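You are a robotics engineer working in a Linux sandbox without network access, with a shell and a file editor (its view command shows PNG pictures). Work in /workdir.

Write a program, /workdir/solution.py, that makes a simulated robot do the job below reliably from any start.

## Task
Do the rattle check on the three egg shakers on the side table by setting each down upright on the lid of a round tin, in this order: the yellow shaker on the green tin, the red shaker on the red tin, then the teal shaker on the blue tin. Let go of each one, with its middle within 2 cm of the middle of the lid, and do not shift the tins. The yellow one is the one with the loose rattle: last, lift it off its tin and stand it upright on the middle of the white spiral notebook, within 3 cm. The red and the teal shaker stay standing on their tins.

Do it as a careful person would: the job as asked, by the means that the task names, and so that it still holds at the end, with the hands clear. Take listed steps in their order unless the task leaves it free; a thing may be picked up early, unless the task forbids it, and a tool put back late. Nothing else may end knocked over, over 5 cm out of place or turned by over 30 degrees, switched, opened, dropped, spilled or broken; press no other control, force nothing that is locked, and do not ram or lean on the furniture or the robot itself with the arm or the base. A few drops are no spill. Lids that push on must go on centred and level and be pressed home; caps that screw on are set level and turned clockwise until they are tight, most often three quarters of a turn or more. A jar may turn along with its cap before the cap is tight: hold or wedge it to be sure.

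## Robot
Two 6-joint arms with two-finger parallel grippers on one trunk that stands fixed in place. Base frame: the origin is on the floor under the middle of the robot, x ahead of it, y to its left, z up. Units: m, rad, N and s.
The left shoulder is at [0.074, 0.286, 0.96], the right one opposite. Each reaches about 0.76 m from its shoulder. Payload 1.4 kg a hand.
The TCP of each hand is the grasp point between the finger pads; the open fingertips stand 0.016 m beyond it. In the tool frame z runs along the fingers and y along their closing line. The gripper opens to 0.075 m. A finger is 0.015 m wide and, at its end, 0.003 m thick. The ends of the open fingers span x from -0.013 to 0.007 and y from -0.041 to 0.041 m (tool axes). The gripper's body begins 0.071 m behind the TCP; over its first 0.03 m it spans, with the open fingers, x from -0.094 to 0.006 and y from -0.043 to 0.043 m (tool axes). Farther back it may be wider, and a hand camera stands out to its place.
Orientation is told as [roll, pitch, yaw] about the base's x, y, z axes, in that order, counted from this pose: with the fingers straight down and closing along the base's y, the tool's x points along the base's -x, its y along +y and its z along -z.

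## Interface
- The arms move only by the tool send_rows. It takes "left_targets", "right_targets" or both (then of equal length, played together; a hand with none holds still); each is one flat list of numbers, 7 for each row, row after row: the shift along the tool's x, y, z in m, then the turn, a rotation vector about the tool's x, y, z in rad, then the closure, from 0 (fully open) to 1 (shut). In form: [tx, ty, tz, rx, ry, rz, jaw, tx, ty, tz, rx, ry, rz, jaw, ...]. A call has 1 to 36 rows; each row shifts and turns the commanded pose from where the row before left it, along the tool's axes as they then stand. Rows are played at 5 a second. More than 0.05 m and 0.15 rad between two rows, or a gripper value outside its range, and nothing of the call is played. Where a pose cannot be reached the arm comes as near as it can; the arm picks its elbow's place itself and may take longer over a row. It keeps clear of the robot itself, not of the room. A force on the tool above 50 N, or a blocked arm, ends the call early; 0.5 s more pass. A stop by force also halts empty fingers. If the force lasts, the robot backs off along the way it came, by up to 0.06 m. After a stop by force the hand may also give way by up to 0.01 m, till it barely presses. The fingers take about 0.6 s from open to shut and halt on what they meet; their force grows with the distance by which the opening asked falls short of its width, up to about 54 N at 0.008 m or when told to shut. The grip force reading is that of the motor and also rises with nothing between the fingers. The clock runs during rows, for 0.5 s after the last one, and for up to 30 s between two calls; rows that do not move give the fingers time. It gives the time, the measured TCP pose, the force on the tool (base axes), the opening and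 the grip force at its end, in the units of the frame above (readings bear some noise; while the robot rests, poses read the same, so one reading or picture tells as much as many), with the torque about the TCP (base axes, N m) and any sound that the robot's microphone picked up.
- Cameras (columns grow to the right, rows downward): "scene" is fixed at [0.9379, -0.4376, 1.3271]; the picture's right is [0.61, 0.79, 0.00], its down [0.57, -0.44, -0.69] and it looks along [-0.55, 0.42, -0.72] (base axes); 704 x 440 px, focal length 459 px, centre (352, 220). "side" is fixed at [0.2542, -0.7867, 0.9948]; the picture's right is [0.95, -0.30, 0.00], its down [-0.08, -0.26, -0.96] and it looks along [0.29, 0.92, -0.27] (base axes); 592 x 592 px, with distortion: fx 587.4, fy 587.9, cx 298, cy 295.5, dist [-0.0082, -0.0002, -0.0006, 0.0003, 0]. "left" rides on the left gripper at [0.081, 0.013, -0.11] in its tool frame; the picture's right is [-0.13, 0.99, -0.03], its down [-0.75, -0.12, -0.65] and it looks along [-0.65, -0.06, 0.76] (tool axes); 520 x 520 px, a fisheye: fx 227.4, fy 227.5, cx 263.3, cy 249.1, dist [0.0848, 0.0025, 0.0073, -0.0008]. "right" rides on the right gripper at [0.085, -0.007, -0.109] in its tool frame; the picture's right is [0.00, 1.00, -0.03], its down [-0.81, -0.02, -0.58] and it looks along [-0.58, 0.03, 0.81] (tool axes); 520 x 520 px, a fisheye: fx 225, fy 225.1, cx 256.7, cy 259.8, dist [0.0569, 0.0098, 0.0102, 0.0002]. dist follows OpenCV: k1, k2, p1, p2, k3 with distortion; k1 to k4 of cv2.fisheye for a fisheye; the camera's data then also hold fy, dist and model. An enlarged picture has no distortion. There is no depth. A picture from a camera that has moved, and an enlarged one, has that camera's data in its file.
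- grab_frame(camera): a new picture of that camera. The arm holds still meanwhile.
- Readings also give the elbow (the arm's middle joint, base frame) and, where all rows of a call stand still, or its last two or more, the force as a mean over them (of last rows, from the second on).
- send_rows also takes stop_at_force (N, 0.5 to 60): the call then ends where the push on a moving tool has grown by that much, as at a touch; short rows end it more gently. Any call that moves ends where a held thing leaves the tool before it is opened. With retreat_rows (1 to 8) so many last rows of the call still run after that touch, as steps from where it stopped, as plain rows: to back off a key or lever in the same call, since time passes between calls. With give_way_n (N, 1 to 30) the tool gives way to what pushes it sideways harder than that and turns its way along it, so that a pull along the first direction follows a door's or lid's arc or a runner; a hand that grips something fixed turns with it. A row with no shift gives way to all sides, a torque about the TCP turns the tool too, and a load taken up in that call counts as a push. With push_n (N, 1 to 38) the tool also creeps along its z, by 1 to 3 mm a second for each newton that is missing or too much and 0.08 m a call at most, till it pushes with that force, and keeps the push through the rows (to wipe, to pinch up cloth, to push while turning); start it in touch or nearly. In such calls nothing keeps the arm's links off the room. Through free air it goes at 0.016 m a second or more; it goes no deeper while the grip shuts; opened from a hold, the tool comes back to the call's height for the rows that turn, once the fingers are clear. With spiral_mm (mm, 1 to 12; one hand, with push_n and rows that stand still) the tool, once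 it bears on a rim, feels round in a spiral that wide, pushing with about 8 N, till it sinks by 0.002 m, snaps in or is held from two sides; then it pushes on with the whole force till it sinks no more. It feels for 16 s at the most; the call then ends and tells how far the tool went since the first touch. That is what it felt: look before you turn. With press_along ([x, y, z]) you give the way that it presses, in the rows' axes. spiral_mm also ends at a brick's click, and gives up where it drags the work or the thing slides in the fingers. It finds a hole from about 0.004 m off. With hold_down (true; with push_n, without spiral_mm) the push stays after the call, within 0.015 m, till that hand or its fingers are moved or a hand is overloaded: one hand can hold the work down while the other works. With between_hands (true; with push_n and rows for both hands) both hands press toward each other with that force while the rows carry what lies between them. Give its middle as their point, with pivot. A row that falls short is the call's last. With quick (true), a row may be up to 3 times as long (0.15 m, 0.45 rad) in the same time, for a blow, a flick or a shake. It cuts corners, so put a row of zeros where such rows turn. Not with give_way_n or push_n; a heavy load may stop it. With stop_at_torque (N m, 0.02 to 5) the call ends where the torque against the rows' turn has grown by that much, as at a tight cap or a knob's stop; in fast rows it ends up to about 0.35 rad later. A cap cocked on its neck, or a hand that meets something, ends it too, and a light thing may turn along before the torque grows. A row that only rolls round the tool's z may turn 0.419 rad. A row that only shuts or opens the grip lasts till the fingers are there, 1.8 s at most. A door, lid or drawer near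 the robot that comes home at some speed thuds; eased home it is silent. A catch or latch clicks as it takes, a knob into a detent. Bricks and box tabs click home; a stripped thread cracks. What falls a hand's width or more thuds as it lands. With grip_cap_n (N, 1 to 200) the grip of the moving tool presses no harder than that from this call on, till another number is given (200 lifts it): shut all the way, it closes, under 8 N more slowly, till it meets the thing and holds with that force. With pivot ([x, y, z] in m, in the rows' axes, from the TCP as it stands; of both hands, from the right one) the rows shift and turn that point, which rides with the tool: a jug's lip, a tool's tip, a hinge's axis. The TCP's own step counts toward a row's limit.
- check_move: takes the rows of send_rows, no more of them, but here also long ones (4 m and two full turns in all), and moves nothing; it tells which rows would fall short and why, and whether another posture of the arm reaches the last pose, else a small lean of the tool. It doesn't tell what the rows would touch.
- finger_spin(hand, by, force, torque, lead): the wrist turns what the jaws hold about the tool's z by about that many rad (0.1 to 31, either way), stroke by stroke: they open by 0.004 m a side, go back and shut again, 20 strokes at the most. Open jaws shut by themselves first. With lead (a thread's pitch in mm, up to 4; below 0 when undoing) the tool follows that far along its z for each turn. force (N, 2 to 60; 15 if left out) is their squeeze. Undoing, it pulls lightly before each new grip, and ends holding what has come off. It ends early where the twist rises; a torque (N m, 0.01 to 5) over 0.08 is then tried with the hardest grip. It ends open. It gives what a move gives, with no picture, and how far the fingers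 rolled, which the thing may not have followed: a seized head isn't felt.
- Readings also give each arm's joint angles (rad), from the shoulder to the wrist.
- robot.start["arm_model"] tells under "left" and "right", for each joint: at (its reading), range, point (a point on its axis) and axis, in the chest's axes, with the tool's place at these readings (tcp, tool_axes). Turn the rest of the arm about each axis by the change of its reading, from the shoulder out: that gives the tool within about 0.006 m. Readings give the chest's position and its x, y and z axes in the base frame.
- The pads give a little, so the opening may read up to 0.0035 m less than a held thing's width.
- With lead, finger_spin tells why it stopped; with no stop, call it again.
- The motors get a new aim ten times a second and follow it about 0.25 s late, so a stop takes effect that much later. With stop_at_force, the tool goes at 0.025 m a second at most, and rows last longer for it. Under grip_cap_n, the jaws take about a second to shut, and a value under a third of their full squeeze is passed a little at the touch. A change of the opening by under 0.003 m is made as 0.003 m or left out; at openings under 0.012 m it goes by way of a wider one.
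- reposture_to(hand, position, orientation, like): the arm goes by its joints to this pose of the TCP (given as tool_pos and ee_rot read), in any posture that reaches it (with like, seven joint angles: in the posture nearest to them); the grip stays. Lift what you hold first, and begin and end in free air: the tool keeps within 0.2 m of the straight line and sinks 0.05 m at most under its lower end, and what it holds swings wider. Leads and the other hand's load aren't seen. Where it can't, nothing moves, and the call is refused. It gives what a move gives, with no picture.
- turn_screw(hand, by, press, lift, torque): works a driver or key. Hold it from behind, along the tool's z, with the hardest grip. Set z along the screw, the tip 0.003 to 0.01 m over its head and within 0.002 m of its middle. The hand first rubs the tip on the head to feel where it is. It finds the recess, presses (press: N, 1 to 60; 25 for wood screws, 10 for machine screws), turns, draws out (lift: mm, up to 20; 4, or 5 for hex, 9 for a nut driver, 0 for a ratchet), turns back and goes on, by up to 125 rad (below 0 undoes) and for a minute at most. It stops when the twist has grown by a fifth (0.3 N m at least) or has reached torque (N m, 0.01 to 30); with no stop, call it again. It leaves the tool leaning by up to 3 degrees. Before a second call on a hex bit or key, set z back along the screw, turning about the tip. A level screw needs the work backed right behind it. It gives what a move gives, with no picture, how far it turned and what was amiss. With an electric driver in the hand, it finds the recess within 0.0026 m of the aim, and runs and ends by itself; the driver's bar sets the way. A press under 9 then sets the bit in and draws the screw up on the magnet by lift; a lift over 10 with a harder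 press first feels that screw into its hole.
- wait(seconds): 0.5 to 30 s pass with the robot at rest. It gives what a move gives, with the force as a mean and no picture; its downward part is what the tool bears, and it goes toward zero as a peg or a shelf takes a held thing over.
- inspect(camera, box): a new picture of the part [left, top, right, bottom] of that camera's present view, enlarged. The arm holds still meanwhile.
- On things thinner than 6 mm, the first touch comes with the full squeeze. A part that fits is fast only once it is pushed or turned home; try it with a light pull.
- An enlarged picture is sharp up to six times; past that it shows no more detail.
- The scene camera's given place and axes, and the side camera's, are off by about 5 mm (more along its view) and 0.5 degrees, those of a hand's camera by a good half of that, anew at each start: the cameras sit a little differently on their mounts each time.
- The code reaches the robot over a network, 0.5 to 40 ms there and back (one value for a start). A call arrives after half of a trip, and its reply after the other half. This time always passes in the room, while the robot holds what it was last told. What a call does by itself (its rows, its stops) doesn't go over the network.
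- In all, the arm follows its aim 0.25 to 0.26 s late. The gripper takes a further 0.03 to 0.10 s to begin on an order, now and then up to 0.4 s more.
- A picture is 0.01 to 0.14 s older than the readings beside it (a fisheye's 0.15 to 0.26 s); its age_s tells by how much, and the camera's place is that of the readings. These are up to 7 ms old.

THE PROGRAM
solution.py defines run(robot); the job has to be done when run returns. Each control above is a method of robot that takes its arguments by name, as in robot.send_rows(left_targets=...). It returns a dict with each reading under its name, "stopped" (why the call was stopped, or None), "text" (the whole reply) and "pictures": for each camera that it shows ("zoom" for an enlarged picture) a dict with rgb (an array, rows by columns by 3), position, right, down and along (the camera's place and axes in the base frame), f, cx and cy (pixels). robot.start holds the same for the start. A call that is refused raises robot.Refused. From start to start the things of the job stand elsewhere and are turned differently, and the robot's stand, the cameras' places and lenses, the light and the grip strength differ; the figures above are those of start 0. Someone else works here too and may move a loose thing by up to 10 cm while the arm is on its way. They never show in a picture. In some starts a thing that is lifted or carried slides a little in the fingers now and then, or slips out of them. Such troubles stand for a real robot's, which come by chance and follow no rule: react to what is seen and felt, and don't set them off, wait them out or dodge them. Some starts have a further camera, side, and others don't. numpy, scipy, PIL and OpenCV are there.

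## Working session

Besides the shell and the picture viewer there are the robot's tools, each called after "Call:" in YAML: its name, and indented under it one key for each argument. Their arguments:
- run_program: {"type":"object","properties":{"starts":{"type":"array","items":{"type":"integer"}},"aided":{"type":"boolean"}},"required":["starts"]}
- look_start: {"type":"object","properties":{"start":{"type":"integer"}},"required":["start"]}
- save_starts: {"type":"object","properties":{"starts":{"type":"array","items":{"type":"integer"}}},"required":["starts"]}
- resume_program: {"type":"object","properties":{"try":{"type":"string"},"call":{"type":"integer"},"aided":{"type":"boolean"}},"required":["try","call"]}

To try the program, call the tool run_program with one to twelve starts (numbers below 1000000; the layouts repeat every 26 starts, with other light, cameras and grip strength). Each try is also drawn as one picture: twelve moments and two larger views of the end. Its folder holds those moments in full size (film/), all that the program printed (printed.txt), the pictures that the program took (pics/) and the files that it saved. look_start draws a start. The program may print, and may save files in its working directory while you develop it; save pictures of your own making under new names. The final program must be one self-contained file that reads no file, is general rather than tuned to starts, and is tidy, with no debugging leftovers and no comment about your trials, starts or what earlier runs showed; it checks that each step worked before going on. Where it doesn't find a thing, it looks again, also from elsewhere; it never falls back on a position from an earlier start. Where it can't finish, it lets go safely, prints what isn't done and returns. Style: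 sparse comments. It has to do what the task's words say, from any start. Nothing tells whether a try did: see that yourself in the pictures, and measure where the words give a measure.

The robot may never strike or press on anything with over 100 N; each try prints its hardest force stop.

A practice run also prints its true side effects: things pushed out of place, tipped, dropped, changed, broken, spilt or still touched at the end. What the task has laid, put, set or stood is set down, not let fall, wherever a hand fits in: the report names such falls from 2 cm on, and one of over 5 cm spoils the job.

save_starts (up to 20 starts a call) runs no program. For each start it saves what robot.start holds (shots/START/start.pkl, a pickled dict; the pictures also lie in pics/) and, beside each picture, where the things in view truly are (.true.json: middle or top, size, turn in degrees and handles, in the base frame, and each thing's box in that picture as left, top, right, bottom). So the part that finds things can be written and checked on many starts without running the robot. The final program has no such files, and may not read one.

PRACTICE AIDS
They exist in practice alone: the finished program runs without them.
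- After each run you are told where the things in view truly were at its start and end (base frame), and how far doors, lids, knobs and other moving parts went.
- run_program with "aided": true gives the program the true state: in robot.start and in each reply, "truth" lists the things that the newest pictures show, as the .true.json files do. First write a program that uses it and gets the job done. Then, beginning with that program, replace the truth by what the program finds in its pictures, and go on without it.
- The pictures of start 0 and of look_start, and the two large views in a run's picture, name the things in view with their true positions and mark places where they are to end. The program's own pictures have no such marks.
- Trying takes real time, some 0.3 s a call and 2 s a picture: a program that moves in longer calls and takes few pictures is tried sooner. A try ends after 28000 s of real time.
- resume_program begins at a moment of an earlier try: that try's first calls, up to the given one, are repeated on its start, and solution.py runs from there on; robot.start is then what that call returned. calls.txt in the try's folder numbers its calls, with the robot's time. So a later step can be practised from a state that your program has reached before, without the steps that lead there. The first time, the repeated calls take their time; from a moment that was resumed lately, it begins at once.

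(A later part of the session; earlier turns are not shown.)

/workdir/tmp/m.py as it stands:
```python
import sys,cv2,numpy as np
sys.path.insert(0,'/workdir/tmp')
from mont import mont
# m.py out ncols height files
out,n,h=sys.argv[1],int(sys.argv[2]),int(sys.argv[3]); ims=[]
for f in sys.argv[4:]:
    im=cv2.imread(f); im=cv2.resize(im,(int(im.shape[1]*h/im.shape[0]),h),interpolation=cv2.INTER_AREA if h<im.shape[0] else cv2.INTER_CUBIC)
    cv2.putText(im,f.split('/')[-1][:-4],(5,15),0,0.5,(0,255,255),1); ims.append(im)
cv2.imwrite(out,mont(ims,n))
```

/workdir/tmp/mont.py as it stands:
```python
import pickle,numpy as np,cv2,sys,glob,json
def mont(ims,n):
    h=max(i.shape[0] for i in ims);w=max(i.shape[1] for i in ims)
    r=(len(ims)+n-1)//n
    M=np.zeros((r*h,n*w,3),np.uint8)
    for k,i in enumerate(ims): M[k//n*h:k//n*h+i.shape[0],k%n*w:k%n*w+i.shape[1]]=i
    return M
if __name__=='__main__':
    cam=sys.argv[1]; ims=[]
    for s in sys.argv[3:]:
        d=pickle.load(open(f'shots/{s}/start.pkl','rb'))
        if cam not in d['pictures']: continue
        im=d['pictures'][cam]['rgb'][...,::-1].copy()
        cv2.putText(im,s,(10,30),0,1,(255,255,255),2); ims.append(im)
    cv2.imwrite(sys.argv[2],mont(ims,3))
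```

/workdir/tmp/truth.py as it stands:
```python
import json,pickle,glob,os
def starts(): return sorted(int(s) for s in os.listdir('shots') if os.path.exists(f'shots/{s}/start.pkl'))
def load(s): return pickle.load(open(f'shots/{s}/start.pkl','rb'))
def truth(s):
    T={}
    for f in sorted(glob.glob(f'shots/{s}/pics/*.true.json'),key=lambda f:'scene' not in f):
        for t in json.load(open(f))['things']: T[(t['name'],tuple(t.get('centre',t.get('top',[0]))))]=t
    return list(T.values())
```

View /workdir/tmp/a.png

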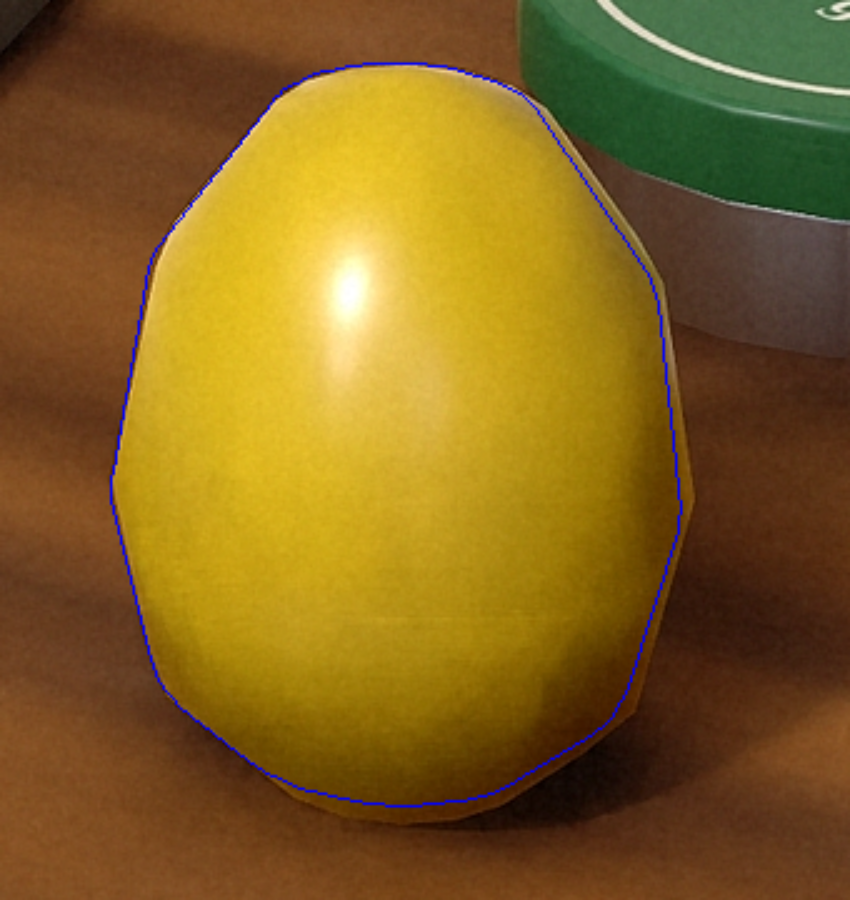

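```bash
cd /workdir; cat > tmp/kin.py <<'E'
import numpy as np
from scipy.spatial.transform import Rotation as Rot
DOWN=np.diag([-1.,1,-1])
def tool_pose(r,h): return np.array(r[h+'_tool_pos']),Rot.from_euler('xyz',r[h+'_ee_rot']).as_matrix()@DOWN
def fk(m,q):
    p=np.array(m['tcp']);R=np.array(m['tool_axes']).T
    for i in range(6,-1,-1):
        if i==2: continue
        Q=Rot.from_rotvec(np.array(m['axis'][i])*(q[i]-m['at'][i])).as_matrix(); o=np.array(m['point'][i])
        p=Q@(p-o)+o;R=Q@R
    return p,R
E
python3 -c "
import sys; sys.path.insert(0,'tmp')
from truth import *; from kin import *
np.set_printoptions(precision=4,suppress=True,linewidth=200)
for s in starts():
    d=load(s); o=[]
    for h in ('left','right'):
        p,R=tool_pose(d,h); c=d['pictures'][h]
        o+=[(R.T@(c['position']-p)).round(3),(R.T@c['along']).round(2),c['f'],c['rgb'].shape[0],c.get('model')]
    print(s,*o,d['pictures']['side']['position'].round(2), d['left_ee_rot'] if abs(np.array(d['left_ee_rot'])).max()>.05 else '',d['right_ee_rot'] if abs(np.array(d['right_ee_rot'])).max()>.05 else '')
for s in (0,18):
  d=load(s)
  for h in ('left','right'):
    m=d['arm_model'][h];P=np.array(m['point']);A=np.array(m['axis']);R=np.array(m['tool_axes']);t=np.array(m['tcp'])
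    p,R2=tool_pose(d,h)
    print(h,m['at'],P[0],A[0],np.linalg.norm(P[3]-P[1]),np.linalg.norm(P[4]-P[3]),abs(R-R2).max(),abs(R.T-R2).max(),[R2.T@(P[i]-t) for i in (4,5,6)])
"
```

```text
0 [ 0.081  0.014 -0.109] [-0.65 -0.06  0.76] 227.4 520 fisheye [ 0.085 -0.007 -0.108] [-0.58  0.03  0.81] 225.0 520 fisheye [ 0.25 -0.79  0.99]  
1 [ 0.084  0.006 -0.109] [-0.55 -0.    0.83] 224.7 520 fisheye [ 0.088 -0.011 -0.108] [-0.53  0.09  0.84] 237.4 520 fisheye [ 0.14 -0.66  0.85]  
2 [ 0.08   0.009 -0.106] [-0.65 -0.08  0.76] 226.5 520 fisheye [ 0.088 -0.011 -0.11 ] [-0.61  0.1   0.78] 239.4 520 fisheye [ 0.31 -1.44  1.1 ]  
3 [ 0.083  0.011 -0.109] [-0.57 -0.06  0.82] 219.7 520 fisheye [ 0.086 -0.012 -0.107] [-0.61  0.11  0.79] 218.6 520 fisheye [ 0.41 -1.19  1.23]  
4 [ 0.083  0.015 -0.106] [-0.63 -0.12  0.77] 248.2 520 fisheye [ 0.078 -0.01  -0.108] [-0.55  0.01  0.83] 214.3 520 fisheye [ 0.76 -0.98  0.97]  
5 [ 0.077  0.016 -0.106] [-0.55 -0.06  0.83] 227.5 520 fisheye [ 0.084 -0.006 -0.108] [-0.66  0.05  0.75] 227.9 520 fisheye [ 0.6  -0.69  0.96]  
6 [ 0.087  0.014 -0.11 ] [-0.66 -0.01  0.75] 236.3 520 fisheye [ 0.082 -0.006 -0.108] [-0.67  0.05  0.74] 214.2 520 fisheye [0.14 0.62 1.06]  
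7 [ 0.086  0.007 -0.11 ] [-0.61 -0.04  0.79] 207.8 520 fisheye [ 0.083 -0.003 -0.109] [-0.54  0.06  0.84] 240.3 520 fisheye [ 0.68 -0.7   0.95]  
8 [ 0.082  0.011 -0.109] [-0.61 -0.13  0.78] 235.2 520 fisheye [ 0.08  -0.013 -0.11 ] [-0.59  0.06  0.8 ] 223.3 520 fisheye [ 0.79 -0.67  0.9 ]  
10 [ 0.087  0.008 -0.11 ] [-0.56 -0.08  0.82] 238.3 520 fisheye [ 0.086 -0.011 -0.106] [-0.65  0.07  0.75] 246.1 520 fisheye [ 0.21 -1.48  1.3 ]  
11 [ 0.087  0.005 -0.105] [-0.65 -0.06  0.76] 227.6 520 fisheye [ 0.085 -0.004 -0.105] [-0.55  0.05  0.84] 223.0 520 fisheye [ 0.18 -1.    1.21]  
12 [ 0.078  0.009 -0.106] [-0.65 -0.    0.76] 240.1 520 fisheye [ 0.084 -0.003 -0.109] [-0.65  0.11  0.75] 226.6 520 fisheye [ 0.43 -1.07  1.2 ]  
13 [ 0.079  0.005 -0.107] [-0.56 -0.1   0.82] 241.1 520 fisheye [ 0.08  -0.011 -0.109] [-0.55  0.1   0.83] 253.3 520 fisheye [ 0.63 -0.74  0.94]  
14 [ 0.08   0.011 -0.11 ] [-0.62 -0.07  0.78] 215.0 520 fisheye [ 0.084 -0.013 -0.109] [-0.61  0.06  0.79] 231.1 520 fisheye [ 1.   -0.96  1.06]  
15 [ 0.086  0.01  -0.108] [-0.62 -0.    0.78] 217.2 520 fisheye [ 0.08  -0.005 -0.107] [-0.58  0.05  0.81] 235.7 520 fisheye [ 0.12 -0.68  1.09]  
16 [ 0.088  0.006 -0.111] [-0.54  0.01  0.84] 223.3 520 fisheye [ 0.082 -0.011 -0.106] [-0.55  0.    0.83] 238.4 520 fisheye [ 0.75 -0.69  0.84]  
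17 [ 0.086  0.013 -0.107] [-0.67 -0.08  0.74] 236.3 520 fisheye [ 0.079 -0.008 -0.108] [-0.6   0.11  0.8 ] 231.6 520 fisheye [-0.03 -1.32  1.25]  
18 [ 0.083  0.011 -0.107] [-0.57 -0.    0.82] 226.8 520 fisheye [ 0.083 -0.012 -0.108] [-0.68  0.01  0.73] 221.4 520 fisheye [-0.84  0.54  0.94]  
19 [ 0.08   0.014 -0.106] [-0.61 -0.12  0.78] 239.5 520 fisheye [ 0.085 -0.007 -0.108] [-0.66  0.07  0.75] 232.2 520 fisheye [ 0.55 -1.23  1.17]  
20 [ 0.082  0.011 -0.105] [-0.55 -0.08  0.83] 234.9 520 fisheye [ 0.089 -0.011 -0.11 ] [-0.64  0.09  0.76] 223.6 520 fisheye [ 0.49 -1.15  0.97]  
21 [ 0.081  0.015 -0.106] [-0.56 -0.1   0.82] 228.8 520 fisheye [ 0.079 -0.01  -0.108] [-0.63  0.01  0.78] 225.3 520 fisheye [ 0.16 -0.68  0.98]  
22 [ 0.08   0.015 -0.109] [-0.55 -0.02  0.83] 228.2 520 fisheye [ 0.08  -0.013 -0.11 ] [-0.57  0.07  0.82] 222.1 520 fisheye [ 0.18 -0.71  0.96]  
23 [ 0.084  0.013 -0.107] [-0.66 -0.08  0.74] 234.8 520 fisheye [ 0.083 -0.014 -0.105] [-0.6 -0.   0.8] 215.6 520 fisheye [ 0.01 -0.69  0.95]  
24 [ 0.08   0.004 -0.109] [-0.63 -0.02  0.78] 226.7 520 fisheye [ 0.083 -0.008 -0.106] [-0.56  0.06  0.83] 209.0 520 fisheye [ 0.6  -0.82  0.95]  
25 [ 0.087  0.008 -0.108] [-0.64 -0.08  0.76] 227.8 520 fisheye [ 0.089 -0.008 -0.11 ] [-0.62  0.1   0.78] 240.8 520 fisheye [ 0.64 -0.98  1.02]  
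26 [ 0.078  0.007 -0.108] [-0.65 -0.06  0.76] 235.3 520 fisheye [ 0.083 -0.004 -0.107] [-0.56  0.09  0.83] 249.3 520 fisheye [-0.11 -1.01  0.99]  
27 [ 0.082  0.009 -0.106] [-0.63 -0.01  0.78] 227.7 520 fisheye [ 0.079 -0.013 -0.109] [-0.55  0.05  0.83] 239.2 520 fisheye [ 0.37 -0.66  1.04]  
28 [ 0.077  0.011 -0.106] [-0.6  0.   0.8] 234.4 520 fisheye [ 0.089 -0.009 -0.11 ] [-0.67 -0.    0.74] 230.4 520 fisheye [ 0.75 -0.63  0.98]  
29 [ 0.081  0.009 -0.109] [-0.57 -0.1   0.81] 237.0 520 fisheye [ 0.079 -0.008 -0.106] [-0.65  0.09  0.76] 245.4 520 fisheye [ 0.42 -0.68  1.01]  
30 [ 0.087  0.007 -0.108] [-0.57 -0.09  0.82] 240.1 520 fisheye [ 0.083 -0.012 -0.109] [-0.66  0.07  0.75] 238.7 520 fisheye [ 0.67 -1.34  1.3 ]  
31 [ 0.084  0.007 -0.11 ] [-0.55 -0.05  0.83] 240.9 520 fisheye [ 0.082 -0.003 -0.107] [-0.63  0.03  0.77] 230.3 520 fisheye [ 0.92 -0.54  0.94]  
32 [ 0.082  0.009 -0.11 ] [-0.67 -0.08  0.74] 224.3 520 fisheye [ 0.083 -0.013 -0.107] [-0.65  0.11  0.75] 237.8 520 fisheye [0.41 0.66 0.96]  
33 [ 0.082  0.006 -0.107] [-0.58 -0.02  0.81] 251.4 520 fisheye [ 0.082 -0.007 -0.109] [-0.61  0.11  0.78] 220.3 520 fisheye [-0.08 -1.36  1.1 ]  
34 [ 0.081  0.008 -0.105] [-0.66 -0.12  0.74] 221.0 520 fisheye [ 0.081 -0.013 -0.107] [-0.63  0.08  0.77] 241.1 520 fisheye [ 0.21 -0.69  0.98]  
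left [0.79587, 0.34994, 0.0, 1.54444, 1.2439, 1.57743, 0.7929] [ 0.06    0.3    -0.0409] [ 0.  0. -1.] 0.26400185605408155 0.2521959555583713 0.014007872807569755 0.0008998913340033652 [array([-0.0443,  0.0003, -0.2403]), array([-0.0718, -0.0282, -0.1663]), array([-0.044 , -0.0001, -0.131 ])]
right [0.159, 0.27332, 0.0, 1.69402, 1.18002, 1.56382, 0.159] [ 0.06   -0.3    -0.0409] [0. 0. 1.] 0.2640103975225218 0.2522158797538331 0.01379994283347339 0.001000020833307292 [array([-0.0438,  0.0003, -0.2403]), array([-0.0829,  0.0061, -0.1664]), array([-0.044 , -0.0001, -0.131 ])]
left [-1.37096, 0.51609, 0.0, 1.90276, 0.73566, 1.57429, -1.36624] [ 0.06    0.3    -0.0409] [ 0.  0. -1.] 0.2639869125543916 0.252177754768338 0.01093955836738653 0.001000020833307292 [array([-0.044 , -0.    , -0.2402]), array([-0.0523,  0.0386, -0.1662]), array([-0.0442,  0.    , -0.1309])]
right [-0.2885, 1.38143, 0.0, 1.5968, 0.16877, 1.56451, -0.29758] [ 0.06   -0.3    -0.0409] [0. 0. 1.] 0.264014658683945 0.2522404606719548 0.006562799139403134 0.0007273395958124259 [array([-0.0443,  0.0003, -0.2402]), array([-0.0818, -0.0117, -0.1662]), array([-0.0441, -0.0001, -0.1309])]
```

```bash
cd /workdir; mkdir -p src; sed -i "s/np.array(m\['tool_axes'\]).T/np.array(m['tool_axes'])/" tmp/kin.py; cat > src/a_kin.py <<'E'
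import cv2
import numpy as np
from scipy.spatial.transform import Rotation

UP = np.array([0.0, 0.0, 1.0])
FINGERS_DOWN = np.diag([-1.0, 1.0, -1.0])


def unit(v):
    return v / np.linalg.norm(v, axis=-1, keepdims=True)


def turn(rotvec):
    return Rotation.from_rotvec(rotvec).as_matrix()


def rotvec(matrix):
    return Rotation.from_matrix(matrix).as_rotvec()


def wrap(angle):
    return (angle + np.pi) % (2 * np.pi) - np.pi


def attitude(heading, tilt, roll=0.0):
    """Tool axes with the fingers leaning by tilt from straight down toward heading."""
    angles = np.stack(np.broadcast_arrays(heading, -np.asarray(tilt), roll), -1)
    return Rotation.from_euler("ZYZ", angles).as_matrix() @ FINGERS_DOWN


def tool_pose(reading, side):
    axes = Rotation.from_euler("xyz", reading[side + "_ee_rot"]).as_matrix() @ FINGERS_DOWN
    return np.array(reading[side + "_tool_pos"], float), axes


class Kinematics:
    """Closed-form, elbow-up postures of one arm, for many tool poses at once."""

    def __init__(self, start, side):
        model = start["arm_model"][side]
        chest = np.array(start["chest position"])
        point, axis = np.array(model["point"]) + chest, np.array(model["axis"])
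        tcp, axes = np.array(model["tcp"]) + chest, np.array(model["tool_axes"])
        wrist = point[6] + axis[6] * ((point[5] - point[6]) @ axis[6])
        self.wrist = axes.T @ (wrist - tcp)
        self.base = np.r_[point[0, :2], point[1, 2]]
        self.offset = np.linalg.norm(point[1] - self.base)
        self.upper = np.linalg.norm(point[3] - point[1])
        self.fore = np.linalg.norm(point[4] - point[3])
        self.neck = np.linalg.norm(wrist - point[4])
        used = [0, 1, 3, 4, 5, 6]
        self.limits = np.array(model["range"])[used]
        outward = np.cross(axes[:, 2], axis[4])
        self.sign = np.sign([axis[0, 2], 1, 1, 1, axis[5] @ outward, axis[6] @ axes[:, 2]])
        self.zero = np.zeros(6)
        self.zero = np.array(model["at"])[used] - self.solve(tcp[None], axes[None])["joints"][0]

    def solve(self, tcp, axes):
        wrist = tcp + axes @ self.wrist
        out = unit((wrist - self.base) * [1, 1, 0])
        across = np.cross(UP, out)
        fingers = axes[:, :, 2]
        sideways = np.sum(fingers * across, 1)
        neck = unit(fingers - sideways[:, None] * across)
        knuckle = wrist - self.neck * neck
        shoulder = self.base + self.offset * out
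        ahead, above = np.sum((knuckle - shoulder) * out, 1), (knuckle - shoulder)[:, 2]
        span = np.hypot(ahead, above)
        a, b = self.upper, self.fore
        bend = np.arccos(np.clip((span**2 - a * a - b * b) / (2 * a * b), -1, 1))
        rise = np.arctan2(above, ahead) + np.arctan2(b * np.sin(bend), a + b * np.cos(bend))
        dip = np.arctan2(-neck[:, 2], np.sum(neck * out, 1))
        outward = np.cross(neck, across)
        roll = np.arctan2(np.sum(outward * axes[:, :, 1], 1), -np.sum(outward * axes[:, :, 0], 1))
        joints = self.zero + self.sign * np.stack(
            [np.arctan2(out[:, 1], out[:, 0]), -rise, bend, rise - bend + dip,
             np.arcsin(np.clip(sideways, -1, 1)), roll], 1)
        return {
            "joints": joints,
            "spare_reach": a + b - span,
            "spare_angle": np.minimum(joints - self.limits[:, 0], self.limits[:, 1] - joints).min(1),
            "elbow": shoulder + a * (np.cos(rise)[:, None] * out + np.sin(rise)[:, None] * UP),
            "knuckle": knuckle, "wrist": wrist, "outward": outward,
        }
E
cat >> tmp/truth.py <<'E'
def named(T):
    import numpy as np
    o={}; eggs=[t for t in T if t['name']=='egg shaker']
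    for t in T:
        k={'flux tin':'green tin','tip cleaner tin':'red tin','fader grease tin':'blue tin','spiral notebook':'notebook'}.get(t['name'])
        if k: o[k]=t
    if len(eggs)==3:
        for k,t in zip(('yellow shaker','red shaker','teal shaker'),eggs): o[k]=t
    return o
E
python3 -c "
import sys; sys.path[:0]=['tmp','src']
from truth import *; from kin import fk; from a_kin import *
np.set_printoptions(precision=3,suppress=True,linewidth=200)
d=load(0)
for h in ('left','right'):
    K=Kinematics(d,h); m=d['arm_model'][h]; print(K.zero,K.sign,K.wrist)
    q=np.array([0.3,1.1,0,0.8,0.2,1.2,0.7]); p,R=fk(m,q); print(K.solve((p+d['chest position'])[None],R[None])['joints'])
for s in starts():
    if s>25: break
    d=load(s); T=named(truth(s)); o=''
    for n in ['yellow shaker','green tin','red shaker','red tin','teal shaker','blue tin']:
        t=T[n]; c=np.array(t['centre']); c[2]=t['foot_top_z'][1 if 'tin' in n else 0]+0.026; o+=' | '+n[0]+n.split()[1][0]
        for h in ('left','right'):
            K=Kinematics(d,h); th=np.radians(np.arange(0,90)); v=c-K.base
            R=attitude(np.arctan2(v[1],v[0]),th); r=K.solve(c-R@[0,0,0.004],R); ok=np.nonzero(r['spare_reach']>0.005)[0]
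            o+=' %2s'%(ok[0] if len(ok) else '--')
    print('%2d'%s,o)
"
```

```text
[-0.     1.568  0.244 -0.251  1.581  0.   ] [-1.  1.  1.  1.  1. -1.] [-0.042 -0.    -0.167]
[[0.3   1.1   0.796 0.206 1.201 0.696]]
[ 0.     1.574  0.236 -0.226  1.569 -0.   ] [ 1.  1.  1.  1. -1.  1.] [-0.046 -0.    -0.166]
[[0.3   1.101 0.802 0.199 1.207 0.704]]
 0  | ys 51  0 | gt 51 19 | rs -- 15 | rt -- 37 | ts 20 43 | bt 57 53
 1  | ys 12  0 | gt 14 15 | rs 38  3 | rt 45 27 | ts  0 56 | bt 21 57
 2  | ys 10  0 | gt 14 22 | rs 46 11 | rt 52 39 | ts  0 -- | bt 22 68
 3  | ys  7  0 | gt 12 29 | rs 34  5 | rt 48 39 | ts  0 -- | bt 22 --
 4  | ys  0  8 | gt  0 31 | rs 42 10 | rt 27 30 | ts  0 -- | bt 24 --
 5  | ys 22  1 | gt 29 23 | rs -- 15 | rt -- 39 | ts  2 54 | bt 31 62
 6  | ys  0  0 | gt 13  0 | rs 53  0 | rt 29  0 | ts  9 27 | bt 37  0
 7  | ys 31  8 | gt 31 31 | rs -- 19 | rt -- 46 | ts 10 -- | bt 41 --
 8  | ys 24  0 | gt 24 30 | rs 56 13 | rt -- 48 | ts  5 52 | bt 50 --
10  | ys 36  0 | gt 47 29 | rs -- 15 | rt -- 38 | ts 14 44 | bt -- 61
11  | ys 23  1 | gt 20 25 | rs 53 10 | rt -- 42 | ts  2 62 | bt 30 68
12  | ys 19  0 | gt 20 21 | rs -- 16 | rt 52 59 | ts  7 66 | bt 36 67
13  | ys 17  0 | gt 16  8 | rs -- 17 | rt 51 38 | ts  2 50 | bt 26 45
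14  | ys 16  7 | gt 22 30 | rs -- 32 | rt 54 30 | ts  0 45 | bt 48 --
15  | ys 58 11 | gt 63 34 | rs -- 32 | rt -- 48 | ts 18 58 | bt 64 --
16  | ys 26  0 | gt 23 18 | rs -- 14 | rt -- 42 | ts  0 42 | bt 37 --
17  | ys 21  5 | gt 21 21 | rs 49 22 | rt -- 55 | ts  0 58 | bt 40 --
18  | ys  0 -- | gt  0 -- | rs  0 -- | rt  0 -- | ts  5 -- | bt  0 --
19  | ys 24  4 | gt 12 37 | rs -- 38 | rt 50 61 | ts  0 -- | bt 32 --
20  | ys 39  0 | gt 43  7 | rs --  3 | rt -- 26 | ts 16 34 | bt 50 40
21  | ys 20  0 | gt 25 19 | rs 67  9 | rt -- 34 | ts  6 61 | bt 36 69
22  | ys 22  0 | gt 34 26 | rs -- 11 | rt 66 19 | ts  6 39 | bt 57 57
23  | ys 50 14 | gt 65 32 | rs -- 37 | rt -- 59 | ts 24 47 | bt 59 --
24  | ys 48  0 | gt 43 17 | rs --  8 | rt -- 36 | ts 14 26 | bt 57 41
25  | ys  4  7 | gt  3 27 | rs 33 12 | rt 41 44 | ts  0 -- | bt 14 --
```

```bash
cd /workdir; cat > tmp/probe_lib.py <<'E'

np.set_printoptions(precision=4,suppress=True,linewidth=200)
def named(T):
    o={}; eggs=[t for t in T if t['name']=='egg shaker']
    for t in T:
        k={'flux tin':'green tin','tip cleaner tin':'red tin','fader grease tin':'blue tin','spiral notebook':'notebook'}.get(t['name'])
        if k: o[k]=t
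    if len(eggs)==3:
        for k,t in zip(('yellow shaker','red shaker','teal shaker'),eggs): o[k]=t
    return o
import pickle
LOG=[]
class P:
    def __init__(s,robot,side):
        s.r=robot;s.side=side;s.p,s.R=tool_pose(robot.start,side);s.jaw=0;s.K=Kinematics(robot.start,side);s.last=robot.start
    def move(s,p=None,R=None,jaw=None,step=0.025,hold=0,tag='',**kw):
        p=s.p if p is None else np.array(p);R=s.R if R is None else R
        if jaw is not None:s.jaw=jaw
        rv=rotvec(s.R.T@R);n=int(max(1,np.ceil(np.linalg.norm(p-s.p)/step),np.ceil(np.linalg.norm(rv)/0.1)))
        rows=[]
        for i in range(n):
            Q=s.R@turn(rv*i/n);rows+=list(Q.T@(p-s.p)/n)+list(rv/n)+[s.jaw]
        rows+=[0,0,0,0,0,0,s.jaw]*hold
        r=s.r.send_rows(**{s.side+'_targets':[float(x) for x in rows]},**kw);s.p,s.R=p,R;s.last=r
        mp,mR=tool_pose(r,s.side)
        print(tag,r['time'],'cmd',p,'err mm',((mp-p)*1000).round(1),'deg',np.degrees(rotvec(mR@R.T)).round(1),'F',r[s.side+'_wrist_force'],'w',r[s.side+'_gripper_width'],r[s.side+'_gripper_force'],r['stopped'],[ (k,r[k]) for k in r if k not in s.r.start and 'allow' not in k])
        return r
    def shot(s,tag,show=None):
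        r=s.r.grab_frame(camera=s.side);r2=s.r.grab_frame(camera='scene');T=named(r2['truth'])
        LOG.append(dict(tag=tag,side=s.side,pic=r['pictures'][s.side],scene=r2['pictures']['scene'],truth=T,reading={k:v for k,v in s.last.items() if k!='pictures'}))
        pickle.dump(LOG,open('log.pkl','wb'))
        if show and show in T:
            mp,mR=tool_pose(s.last,s.side);t=T[show];print('    ',show,t['centre'],'tilt',t['tilt'],t['foot_top_z'],'in read tool',(mR.T@(t['centre']-mp)*1000).round(1))
        return T
    def zoom(s,cam,X,half):
        c=s.r.start['pictures'][cam];v=np.array(X)-c['position'];z=v@c['along'];u=np.array([v@c['right'],v@c['down']])/z*c['f']+[c['cx'],c['cy']];h=half*c['f']/z
        H,W=c['rgb'].shape[:2]
        return s.r.inspect(camera=cam,box=[int(max(0,u[0]-h)),int(max(0,u[1]-h)),int(min(W,u[0]+h)),int(min(H,u[1]+h))])
    def att(s,c,t,dy=0):
        v=np.array(c)-s.K.base;return attitude(np.arctan2(v[1],v[0])+np.radians(dy),np.radians(t))
E
cat > tmp/probe1.py <<'E'
def run(robot):
    T=named(robot.start['truth']);a=P(robot,'right')
    for egg,tin,tilt in (('yellow shaker','green tin',30),('red shaker','red tin',45)):
        e=np.array(T[egg]['centre']);t=np.array(T[tin]['centre']);lid=T[tin]['foot_top_z'][1];h=T[egg]['foot_top_z'][0]
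        R=a.att(e,tilt);g=e-[0,0,0.002]
        a.move(g+[0,0,0.12],R,jaw=0,tag='hover');a.shot('hover',egg)
        a.move(hold=3,tag='still')
        a.move(g+[0,0,0.06],R,tag='near');a.shot('near',egg)
        a.move(g+[0,0,0.02],R,step=0.01,tag='near2');a.shot('near2',egg)
        a.move(g+a.p-tool_pose(a.last,'right')[0],R,step=0.005,tag='at');a.shot('at',egg);a.zoom('side',g,0.15)
        a.move(jaw=1,hold=3,grip_cap_n=15,tag='shut');a.shot('shut',egg)
        g=tool_pose(a.last,'right')[0]
        a.move(a.p+[0,0,0.045],step=0.01,tag='lift');a.shot('lift',egg)
        q=np.r_[t[:2],g[2]+lid-h];R=a.att(t,tilt)
        a.move(q+[0,0,0.022],R,step=0.015,tag='over');a.shot('over',egg)
        for i in range(9):
            a.move(a.p-[0,0,0.003],step=0.002,tag='down');a.shot('down',egg)
        a.zoom('side',q,0.05)
        a.move(jaw=0.15,hold=3,tag='open');a.shot('open',egg)
        a.move(a.p+[0,0,0.04]-0.04*R[:,2],step=0.01,tag='back');a.shot('back',egg)
        a.move(a.p+[0,0,0.06],tag='up')
    c=np.array([0.56,-0.24,h+0.08]);c=np.array([0.70,-0.33,h+0.10]);R=a.att(c,75)
    a.move(c+[0,0,0.03],R,jaw=1,tag='camtest');a.move(c,R,tag='camtest')
    for i in range(9):
        a.move(a.p-[0,0,0.008],step=0.004,tag='down',stop_at_force=20)
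        if i%2==0:a.zoom('side',a.p-[0.07,0,0],0.12)
    a.move(a.p+[0,0,0.1])
E
cat src/a_kin.py tmp/probe_lib.py tmp/probe1.py > solution.py
```

```text
(no output)
```

Call:
run_program:
  starts: [0]
  aided: true

```text
start 0: the program ran to its end; ended at 74 s after 133 calls; force stops 1, the hardest at 50 N; side effects: none; picture: runs/004_start0/film.png
truly, at the start (base frame, m): egg shaker middle [0.517, -0.203, 0.654], turned -44.0 degrees; flux tin middle [0.596, -0.127, 0.636], turned -66.0 degrees; egg shaker middle [0.604, -0.293, 0.654], turned -35.0 degrees; tip cleaner tin middle [0.688, -0.215, 0.636], turned -67.0 degrees; egg shaker middle [0.585, 0.084, 0.654], turned -47.0 degrees; fader grease tin middle [0.684, -0.016, 0.636], turned -35.0 degrees; spiral notebook middle [0.441, -0.042, 0.631], turned -43.0 degrees
truly, at the end (base frame, m): egg shaker middle [0.532, -0.142, 0.654], turned -33.0 degrees; flux tin middle [0.596, -0.127, 0.636], turned -66.0 degrees; egg shaker middle [0.686, -0.22, 0.678], turned -29.0 degrees; tip cleaner tin middle [0.688, -0.215, 0.636], turned -67.0 degrees; egg shaker middle [0.585, 0.084, 0.654], turned -47.0 degrees; fader grease tin middle [0.684, -0.016, 0.636], turned -35.0 degrees; spiral notebook middle [0.441, -0.042, 0.631], turned -43.0 degrees; booth microphone plug latch middle [0.815, -0.473, 0.647], turned to -0.0 degrees (shut 0.0, open 11.0); booth microphone plug middle [0.81, -0.479, 0.634], turned -25.0 degrees; earbud case middle [0.894, -0.253, 0.632], turned -47.0 degrees; booth microphone cable middle [0.971, -0.542, 0.767]
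truly, parts that move: booth microphone plug latch turns from 0 (shut) to 11 (open) degrees: -0 at the start, -0 to -0 on the way, -0 at the end
-3.1 -3.3]
open 56.4 cmd [ 0.688  -0.215   0.6716] err mm [ 0.2 -1.5  4.5] deg [ 0.1 -0.2 -0.4] F [-4.3, -1.6, 2.5] w 0.064 0.1 None [('left_mean force', [-0.31, 0.37, -0.2]), ('right_mean force', [-4.87, -0.76, 2.87])]
     red shaker [0.686, -0.22, 0.678] tilt 0 [0.648, 0.707] in read tool [ 0.5 -3.2 -3.2]
back 58.5 cmd [ 0.66   -0.2188  0.7399] err mm [-0.3 -1.2 -8.1] deg [ 0.1  0.  -0.2] F [6.2, 0.1, -2.4] w 0.064 0.2 None []
     red shaker [0.686, -0.22, 0.678] tilt 0 [0.648, 0.707] in read tool [19.6 -3.5 56.5]
up 59.8 cmd [ 0.66   -0.2188  0.7999] err mm [ -4.  -2. -13.] deg [-0.   0.8 -0.2] F [1.3, -0.6, -3.3] w 0.064 0.2 None []
camtest 61.5 cmd [ 0.7   -0.33   0.754] err mm [-1.6  2.   1.4] deg [-0.1  0.1  0.2] F [-4.5, 0.6, 5.2] w 0.0398 0.1 None []
camtest 62.4 cmd [ 0.7   -0.33   0.724] err mm [-1.5  2.1  0.9] deg [-0.1  0.  -0. ] F [-6.6, 0.8, 6.3] w 0.025 0.0 None []
down 63.6 cmd [ 0.7   -0.33   0.716] err mm [-0.7  1.4  1. ] deg [-0.   0.1 -0. ] F [-1.5, -0.3, 0.6] w 0.0037 0.1 None []
down 64.7 cmd [ 0.7   -0.33   0.708] err mm [-0.9  1.2  0.6] deg [-0.   0.3 -0.1] F [-4.2, 0.5, 3.0] w 0.0 34.5 None []
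down 65.8 cmd [ 0.7  -0.33  0.7 ] err mm [-0.8  0.9  0.7] deg [ 0.   0.2 -0. ] F [-7.8, 0.6, 5.9] w 0.0 34.7 None []
down 67.0 cmd [ 0.7   -0.33   0.692] err mm [-0.6  1.3  1.5] deg [-0.   0.1 -0. ] F [-4.0, 0.3, 3.5] w 0.0 34.5 None []
down 68.1 cmd [ 0.7   -0.33   0.684] err mm [-0.1  1.1  1.4] deg [-0.   0.1 -0.1] F [-4.1, 0.5, 3.1] w 0.0 34.5 None []
down 69.2 cmd [ 0.7   -0.33   0.676] err mm [0.5 1.1 6.4] deg [-0.   0.1 -0. ] F [-10.3, 0.1, 10.1] w 0.0 34.8 None []
down 70.3 cmd [ 0.7   -0.33   0.668] err mm [ 1.6  0.7 11.2] deg [-0.   1.3 -0.1] F [-18.6, 2.2, 20.8] w 0.0 34.7 None []
down 71.5 cmd [ 0.7  -0.33  0.66] err mm [ 2.8  0.7 16.7] deg [ 0.   2.1 -0. ] F [-24.1, 0.7, 28.7] w 0.0 34.6 None []
down 72.8 cmd [ 0.7   -0.33   0.652] err mm [ 0.   1.3 17.1] deg [ 0.1  5.2 -0.1] F [-2.3, -0.5, 1.6] w 0.0 0.0 stopped in row 3 (right hand): the force on the tool passed its limit at 50 N (the readings are from after the stop); the commanded pose is now the measured one [('stops so far', '1, the hardest at 50 N'), ('stopped in row 3 (right hand)', 'the force on the tool passed its limit at 50 N (the readings are from after the stop); the commanded pose is now the measured one')]
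 74.1 cmd [ 0.7   -0.33   0.752] err mm [10.9  1.2 15.9] deg [-0.   3.3  0. ] F [6.3, -1.4, -4.7] w 0.0 0.0 None [('stops so far', '1, the hardest at 50 N')]
```

```bash
cd /workdir; sed -e "s/\[('left_mean force', \[[^]]*\]), //" -e 's/ None \[\]//' runs/004_start0/printed.txt | cut -c1-190 | awk 'NR<=16 || (NR>=38 && NR<=74)'; ls runs/004_start0; python3 tmp/m.py tmp/a.png 5 380 $(ls runs/004_start0/pics/*zoom.png)
```

```text
hover 2.5 cmd [ 0.517 -0.203  0.772] err mm [-1.3 -3.2  3.4] deg [ 0.   0.2 -0.7] F [-6.0, -2.2, 1.6] w 0.075 0.2
     yellow shaker [0.517, -0.203, 0.654] tilt 0 [0.624, 0.684] in read tool [ 58.7   2.8 106.3]
still 3.9 cmd [ 0.517 -0.203  0.772] err mm [-1.4 -3.2  3.3] deg [ 0.   0.2 -0.7] F [-2.6, 0.3, 1.2] w 0.075 0.1 None ('right_mean force', [-3.84, -0.98, 1.67])]
near 5.0 cmd [ 0.517 -0.203  0.712] err mm [ 4.  -1.6  5.9] deg [ 0.1 -0.6 -0.6] F [0.0, -0.4, 3.1] w 0.075 0.1
     yellow shaker [0.524, -0.151, 0.654] tilt 0 [0.624, 0.684] in read tool [20.9 51.9 61.9]
near2 6.4 cmd [ 0.517 -0.203  0.672] err mm [ 1.6 -1.2  5.8] deg [ 0.2 -0.3 -0.4] F [-4.1, -0.9, 2.1] w 0.075 0.1
     yellow shaker [0.527, -0.15, 0.654] tilt 0 [0.624, 0.684] in read tool [-4.4 51.4 30.3]
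at 8.1 cmd [ 0.5154 -0.2018  0.6462] err mm [-0.1 -1.7  3.6] deg [ 0.1  0.1 -0.3] F [-4.4, -2.7, 4.3] w 0.075 0.1
     yellow shaker [0.532, -0.142, 0.654] tilt 0 [0.624, 0.684] in read tool [-27.   56.8  10.9]
shut 14.1 cmd [ 0.5154 -0.2018  0.6462] err mm [2.9 0.2 4. ] deg [ 0.1 -0.5 -0.1] F [-2.2, -0.7, 1.7] w 0.0 0.0 None ('right_mean force', [-1.79, -0.85, 2.04])]
     yellow shaker [0.532, -0.142, 0.654] tilt 0 [0.624, 0.684] in read tool [-24.1  55.5   9.8]
lift 15.6 cmd [ 0.5154 -0.2018  0.6912] err mm [ 0.1 -0.8 -4.9] deg [-0.   0.  -0.1] F [3.6, 0.7, -3.3] w 0.0 0.1
     yellow shaker [0.532, -0.142, 0.654] tilt 0 [0.624, 0.684] in read tool [-8.7 55.9 42.3]
over 17.8 cmd [ 0.596  -0.127   0.6962] err mm [ 2.5 -1.2  5.9] deg [ 0.2 -0.6 -0.5] F [-7.8, -3.3, 3.6] w 0.0 0.0
     yellow shaker [0.532, -0.142, 0.654] tilt 0 [0.624, 0.684] in read tool [82.7  6.7  7. ]
down 18.7 cmd [ 0.596  -0.127   0.6932] err mm [ 1.8 -1.5  5.7] deg [ 0.1 -0.3 -0.5] F [-5.5, -2.8, 1.9] w 0.0 0.0
up 31.5 cmd [ 0.577  -0.1331  0.8038] err mm [ -2.9  -2.9 -12.3] deg [-0.4  0.9 -0.2] F [-0.4, -0.5, -3.0] w 0.064 0.1
hover 33.4 cmd [ 0.604 -0.293  0.772] err mm [ 1.   1.8 -0.2] deg [-0.2  0.1 -0. ] F [0.9, 0.8, -0.4] w 0.075 0.1
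     red shaker [0.604, -0.293, 0.654] tilt 0 [0.624, 0.684] in read tool [83.8 -1.4 82.8]
still 34.8 cmd [ 0.604 -0.293  0.772] err mm [ 1.   1.3 -0.1] deg [-0.3  0.1 -0.2] F [2.2, -0.9, -0.8] w 0.075 0.0 None ('right_mean force', [1.84, 0.37, -0.41])]
near 35.9 cmd [ 0.604 -0.293  0.712] err mm [-1.6  1.2  2.9] deg [-0.3  0.3 -0.2] F [-3.6, 0.2, 2.5] w 0.075 0.0
     red shaker [0.604, -0.293, 0.654] tilt 0 [0.624, 0.684] in read tool [41.7 -0.9 44.4]
near2 37.3 cmd [ 0.604 -0.293  0.672] err mm [-2.1  1.1  1.9] deg [-0.3  0.4 -0.2] F [-5.9, 0.5, 3.5] w 0.075 0.1
     red shaker [0.604, -0.293, 0.654] tilt 0 [0.624, 0.684] in read tool [12.5 -1.  15.6]
at 38.8 cmd [ 0.6061 -0.2941  0.6501] err mm [-1.2  1.6  3. ] deg [-0.2  0.3 -0.1] F [-4.1, 0.9, 3.4] w 0.075 0.1
     red shaker [0.604, -0.293, 0.654] tilt 0 [0.624, 0.684] in read tool [ 0.  -0.5 -1.3]
shut 42.2 cmd [ 0.6061 -0.2941  0.6501] err mm [0.  1.4 2.5] deg [-0.1  0.1 -0.1] F [-1.2, 0.6, 1.3] w 0.044 11.2 None ('right_mean force', [-2.65, 0.52, 2.01])]
     red shaker [0.604, -0.294, 0.654] tilt 0 [0.625, 0.684] in read tool [ 0.5 -1.3 -2.5]
lift 43.8 cmd [ 0.6061 -0.2941  0.6951] err mm [ -3.8   1.3 -10.1] deg [-0.1  0.9 -0.1] F [-1.0, -0.2, -1.8] w 0.044 10.8
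     red shaker [0.6, -0.294, 0.686] tilt 1 [0.656, 0.716] in read tool [ 1.  -1.2 -2.3]
over 46.0 cmd [ 0.688  -0.215   0.6986] err mm [-2.2 -2.3  2.4] deg [ 0.1  0.  -0.4] F [-13.3, -1.5, 4.1] w 0.044 10.8
     red shaker [0.683, -0.221, 0.702] tilt 0 [0.672, 0.732] in read tool [ 1.6 -3.3 -3. ]
down 46.9 cmd [ 0.688  -0.215   0.6956] err mm [-1.2 -1.6  3.8] deg [ 0.1 -0.1 -0.4] F [-4.6, -1.0, 1.3] w 0.044 11.0
     red shaker [0.684, -0.22, 0.7] tilt 0 [0.67, 0.73] in read tool [ 1.8 -3.  -2.7]
down 47.9 cmd [ 0.688  -0.215   0.6926] err mm [-2.6 -1.9  2.1] deg [ 0.   0.3 -0.4] F [-11.8, -3.0, 4.5] w 0.044 10.5
     red shaker [0.683, -0.221, 0.695] tilt 0 [0.665, 0.725] in read tool [ 1.9 -3.8 -2.3]
down 48.9 cmd [ 0.688  -0.215   0.6896] err mm [-3.3 -1.7  0.7] deg [ 0.   0.6 -0.3] F [-6.9, -2.2, 3.0] w 0.044 10.6
     red shaker [0.682, -0.221, 0.691] tilt 1 [0.66, 0.721] in read tool [ 1.8 -3.9 -2.8]
down 49.8 cmd [ 0.688  -0.215   0.6866] err mm [-3.  -2.1  2.3] deg [ 0.   0.5 -0.3] F [-5.1, -1.6, 1.9] w 0.044 10.4
     red shaker [0.682, -0.221, 0.689] tilt 1 [0.659, 0.719] in read tool [ 2.4 -3.5 -2.5]
down 50.8 cmd [ 0.688  -0.215   0.6836] err mm [-4.2 -2.   0.2] deg [-0.   0.9 -0.4] F [-6.1, -1.4, 3.1] w 0.044 10.5
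     red shaker [0.681, -0.221, 0.684] tilt 1 [0.654, 0.714] in read tool [ 2.2 -3.6 -2.4]
down 51.8 cmd [ 0.688  -0.215   0.6806] err mm [-2.9 -1.9  0.9] deg [-0.   0.6 -0.3] F [-11.5, -1.9, 4.0] w 0.044 10.1
     red shaker [0.682, -0.221, 0.682] tilt 1 [0.652, 0.712] in read tool [ 2.2 -3.7 -2.9]
down 52.8 cmd [ 0.688  -0.215   0.6776] err mm [-2.8 -1.9  1.3] deg [ 0.   0.5 -0.4] F [-8.7, -1.7, 4.2] w 0.044 10.4
     red shaker [0.682, -0.221, 0.68] tilt 1 [0.649, 0.71] in read tool [ 1.9 -3.7 -3.4]
down 53.8 cmd [ 0.688  -0.215   0.6746] err mm [-2.3 -1.6  2.5] deg [ 0.   0.4 -0.3] F [-6.0, -1.3, 3.2] w 0.044 10.2
     red shaker [0.683, -0.221, 0.678] tilt 0 [0.648, 0.708] in read tool [ 1.7 -4.  -2.9]
down 54.8 cmd [ 0.688  -0.215   0.6716] err mm [ 0.3 -1.4  5.5] deg [ 0.1 -0.1 -0.4] F [-3.3, -0.7, 2.4] w 0.044 10.4
     red shaker [0.685, -0.22, 0.678] tilt 0 [0.648, 0.707] in read tool [ 2.  -3.1 -3.3]
open 56.4 cmd [ 0.688  -0.215   0.6716] err mm [ 0.2 -1.5  4.5] deg [ 0.1 -0.2 -0.4] F [-4.3, -1.6, 2.5] w 0.064 0.1 None ('right_mean force', [-4.87, -0.76, 2.87])]
     red shaker [0.686, -0.22, 0.678] tilt 0 [0.648, 0.707] in read tool [ 0.5 -3.2 -3.2]
back 58.5 cmd [ 0.66   -0.2188  0.7399] err mm [-0.3 -1.2 -8.1] deg [ 0.1  0.  -0.2] F [6.2, 0.1, -2.4] w 0.064 0.2
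calls.txt
film
film.png
log.pkl
pics
printed.txt
solution.py
```

View /workdir/tmp/a.png

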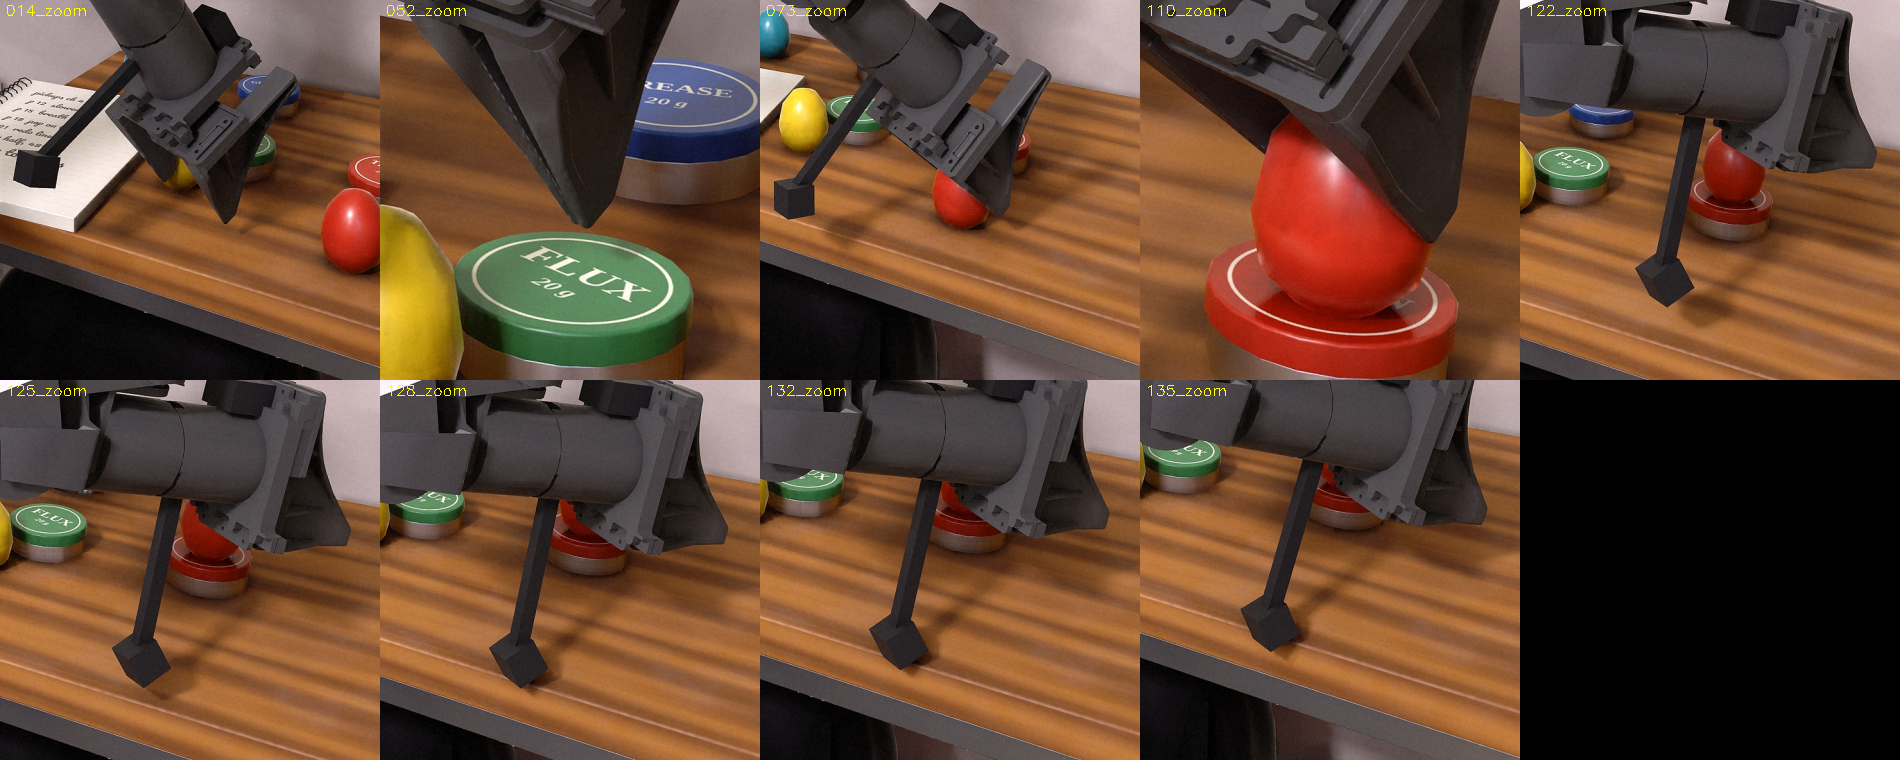

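```bash
cd /workdir; python3 -c "
import sys,pickle,cv2; sys.path.insert(0,'tmp')
from mont import mont
L=pickle.load(open('runs/004_start0/log.pkl','rb'))
ims=[]
for i in (0,1,18,19,21,22,24,33):
    im=L[i]['pic']['rgb'][...,::-1].copy(); cv2.putText(im,L[i]['tag'],(5,20),0,.7,(0,255,255),2); ims.append(im)
cv2.imwrite('tmp/a.png',mont(ims,4))
"
```

```text
(no output)
```

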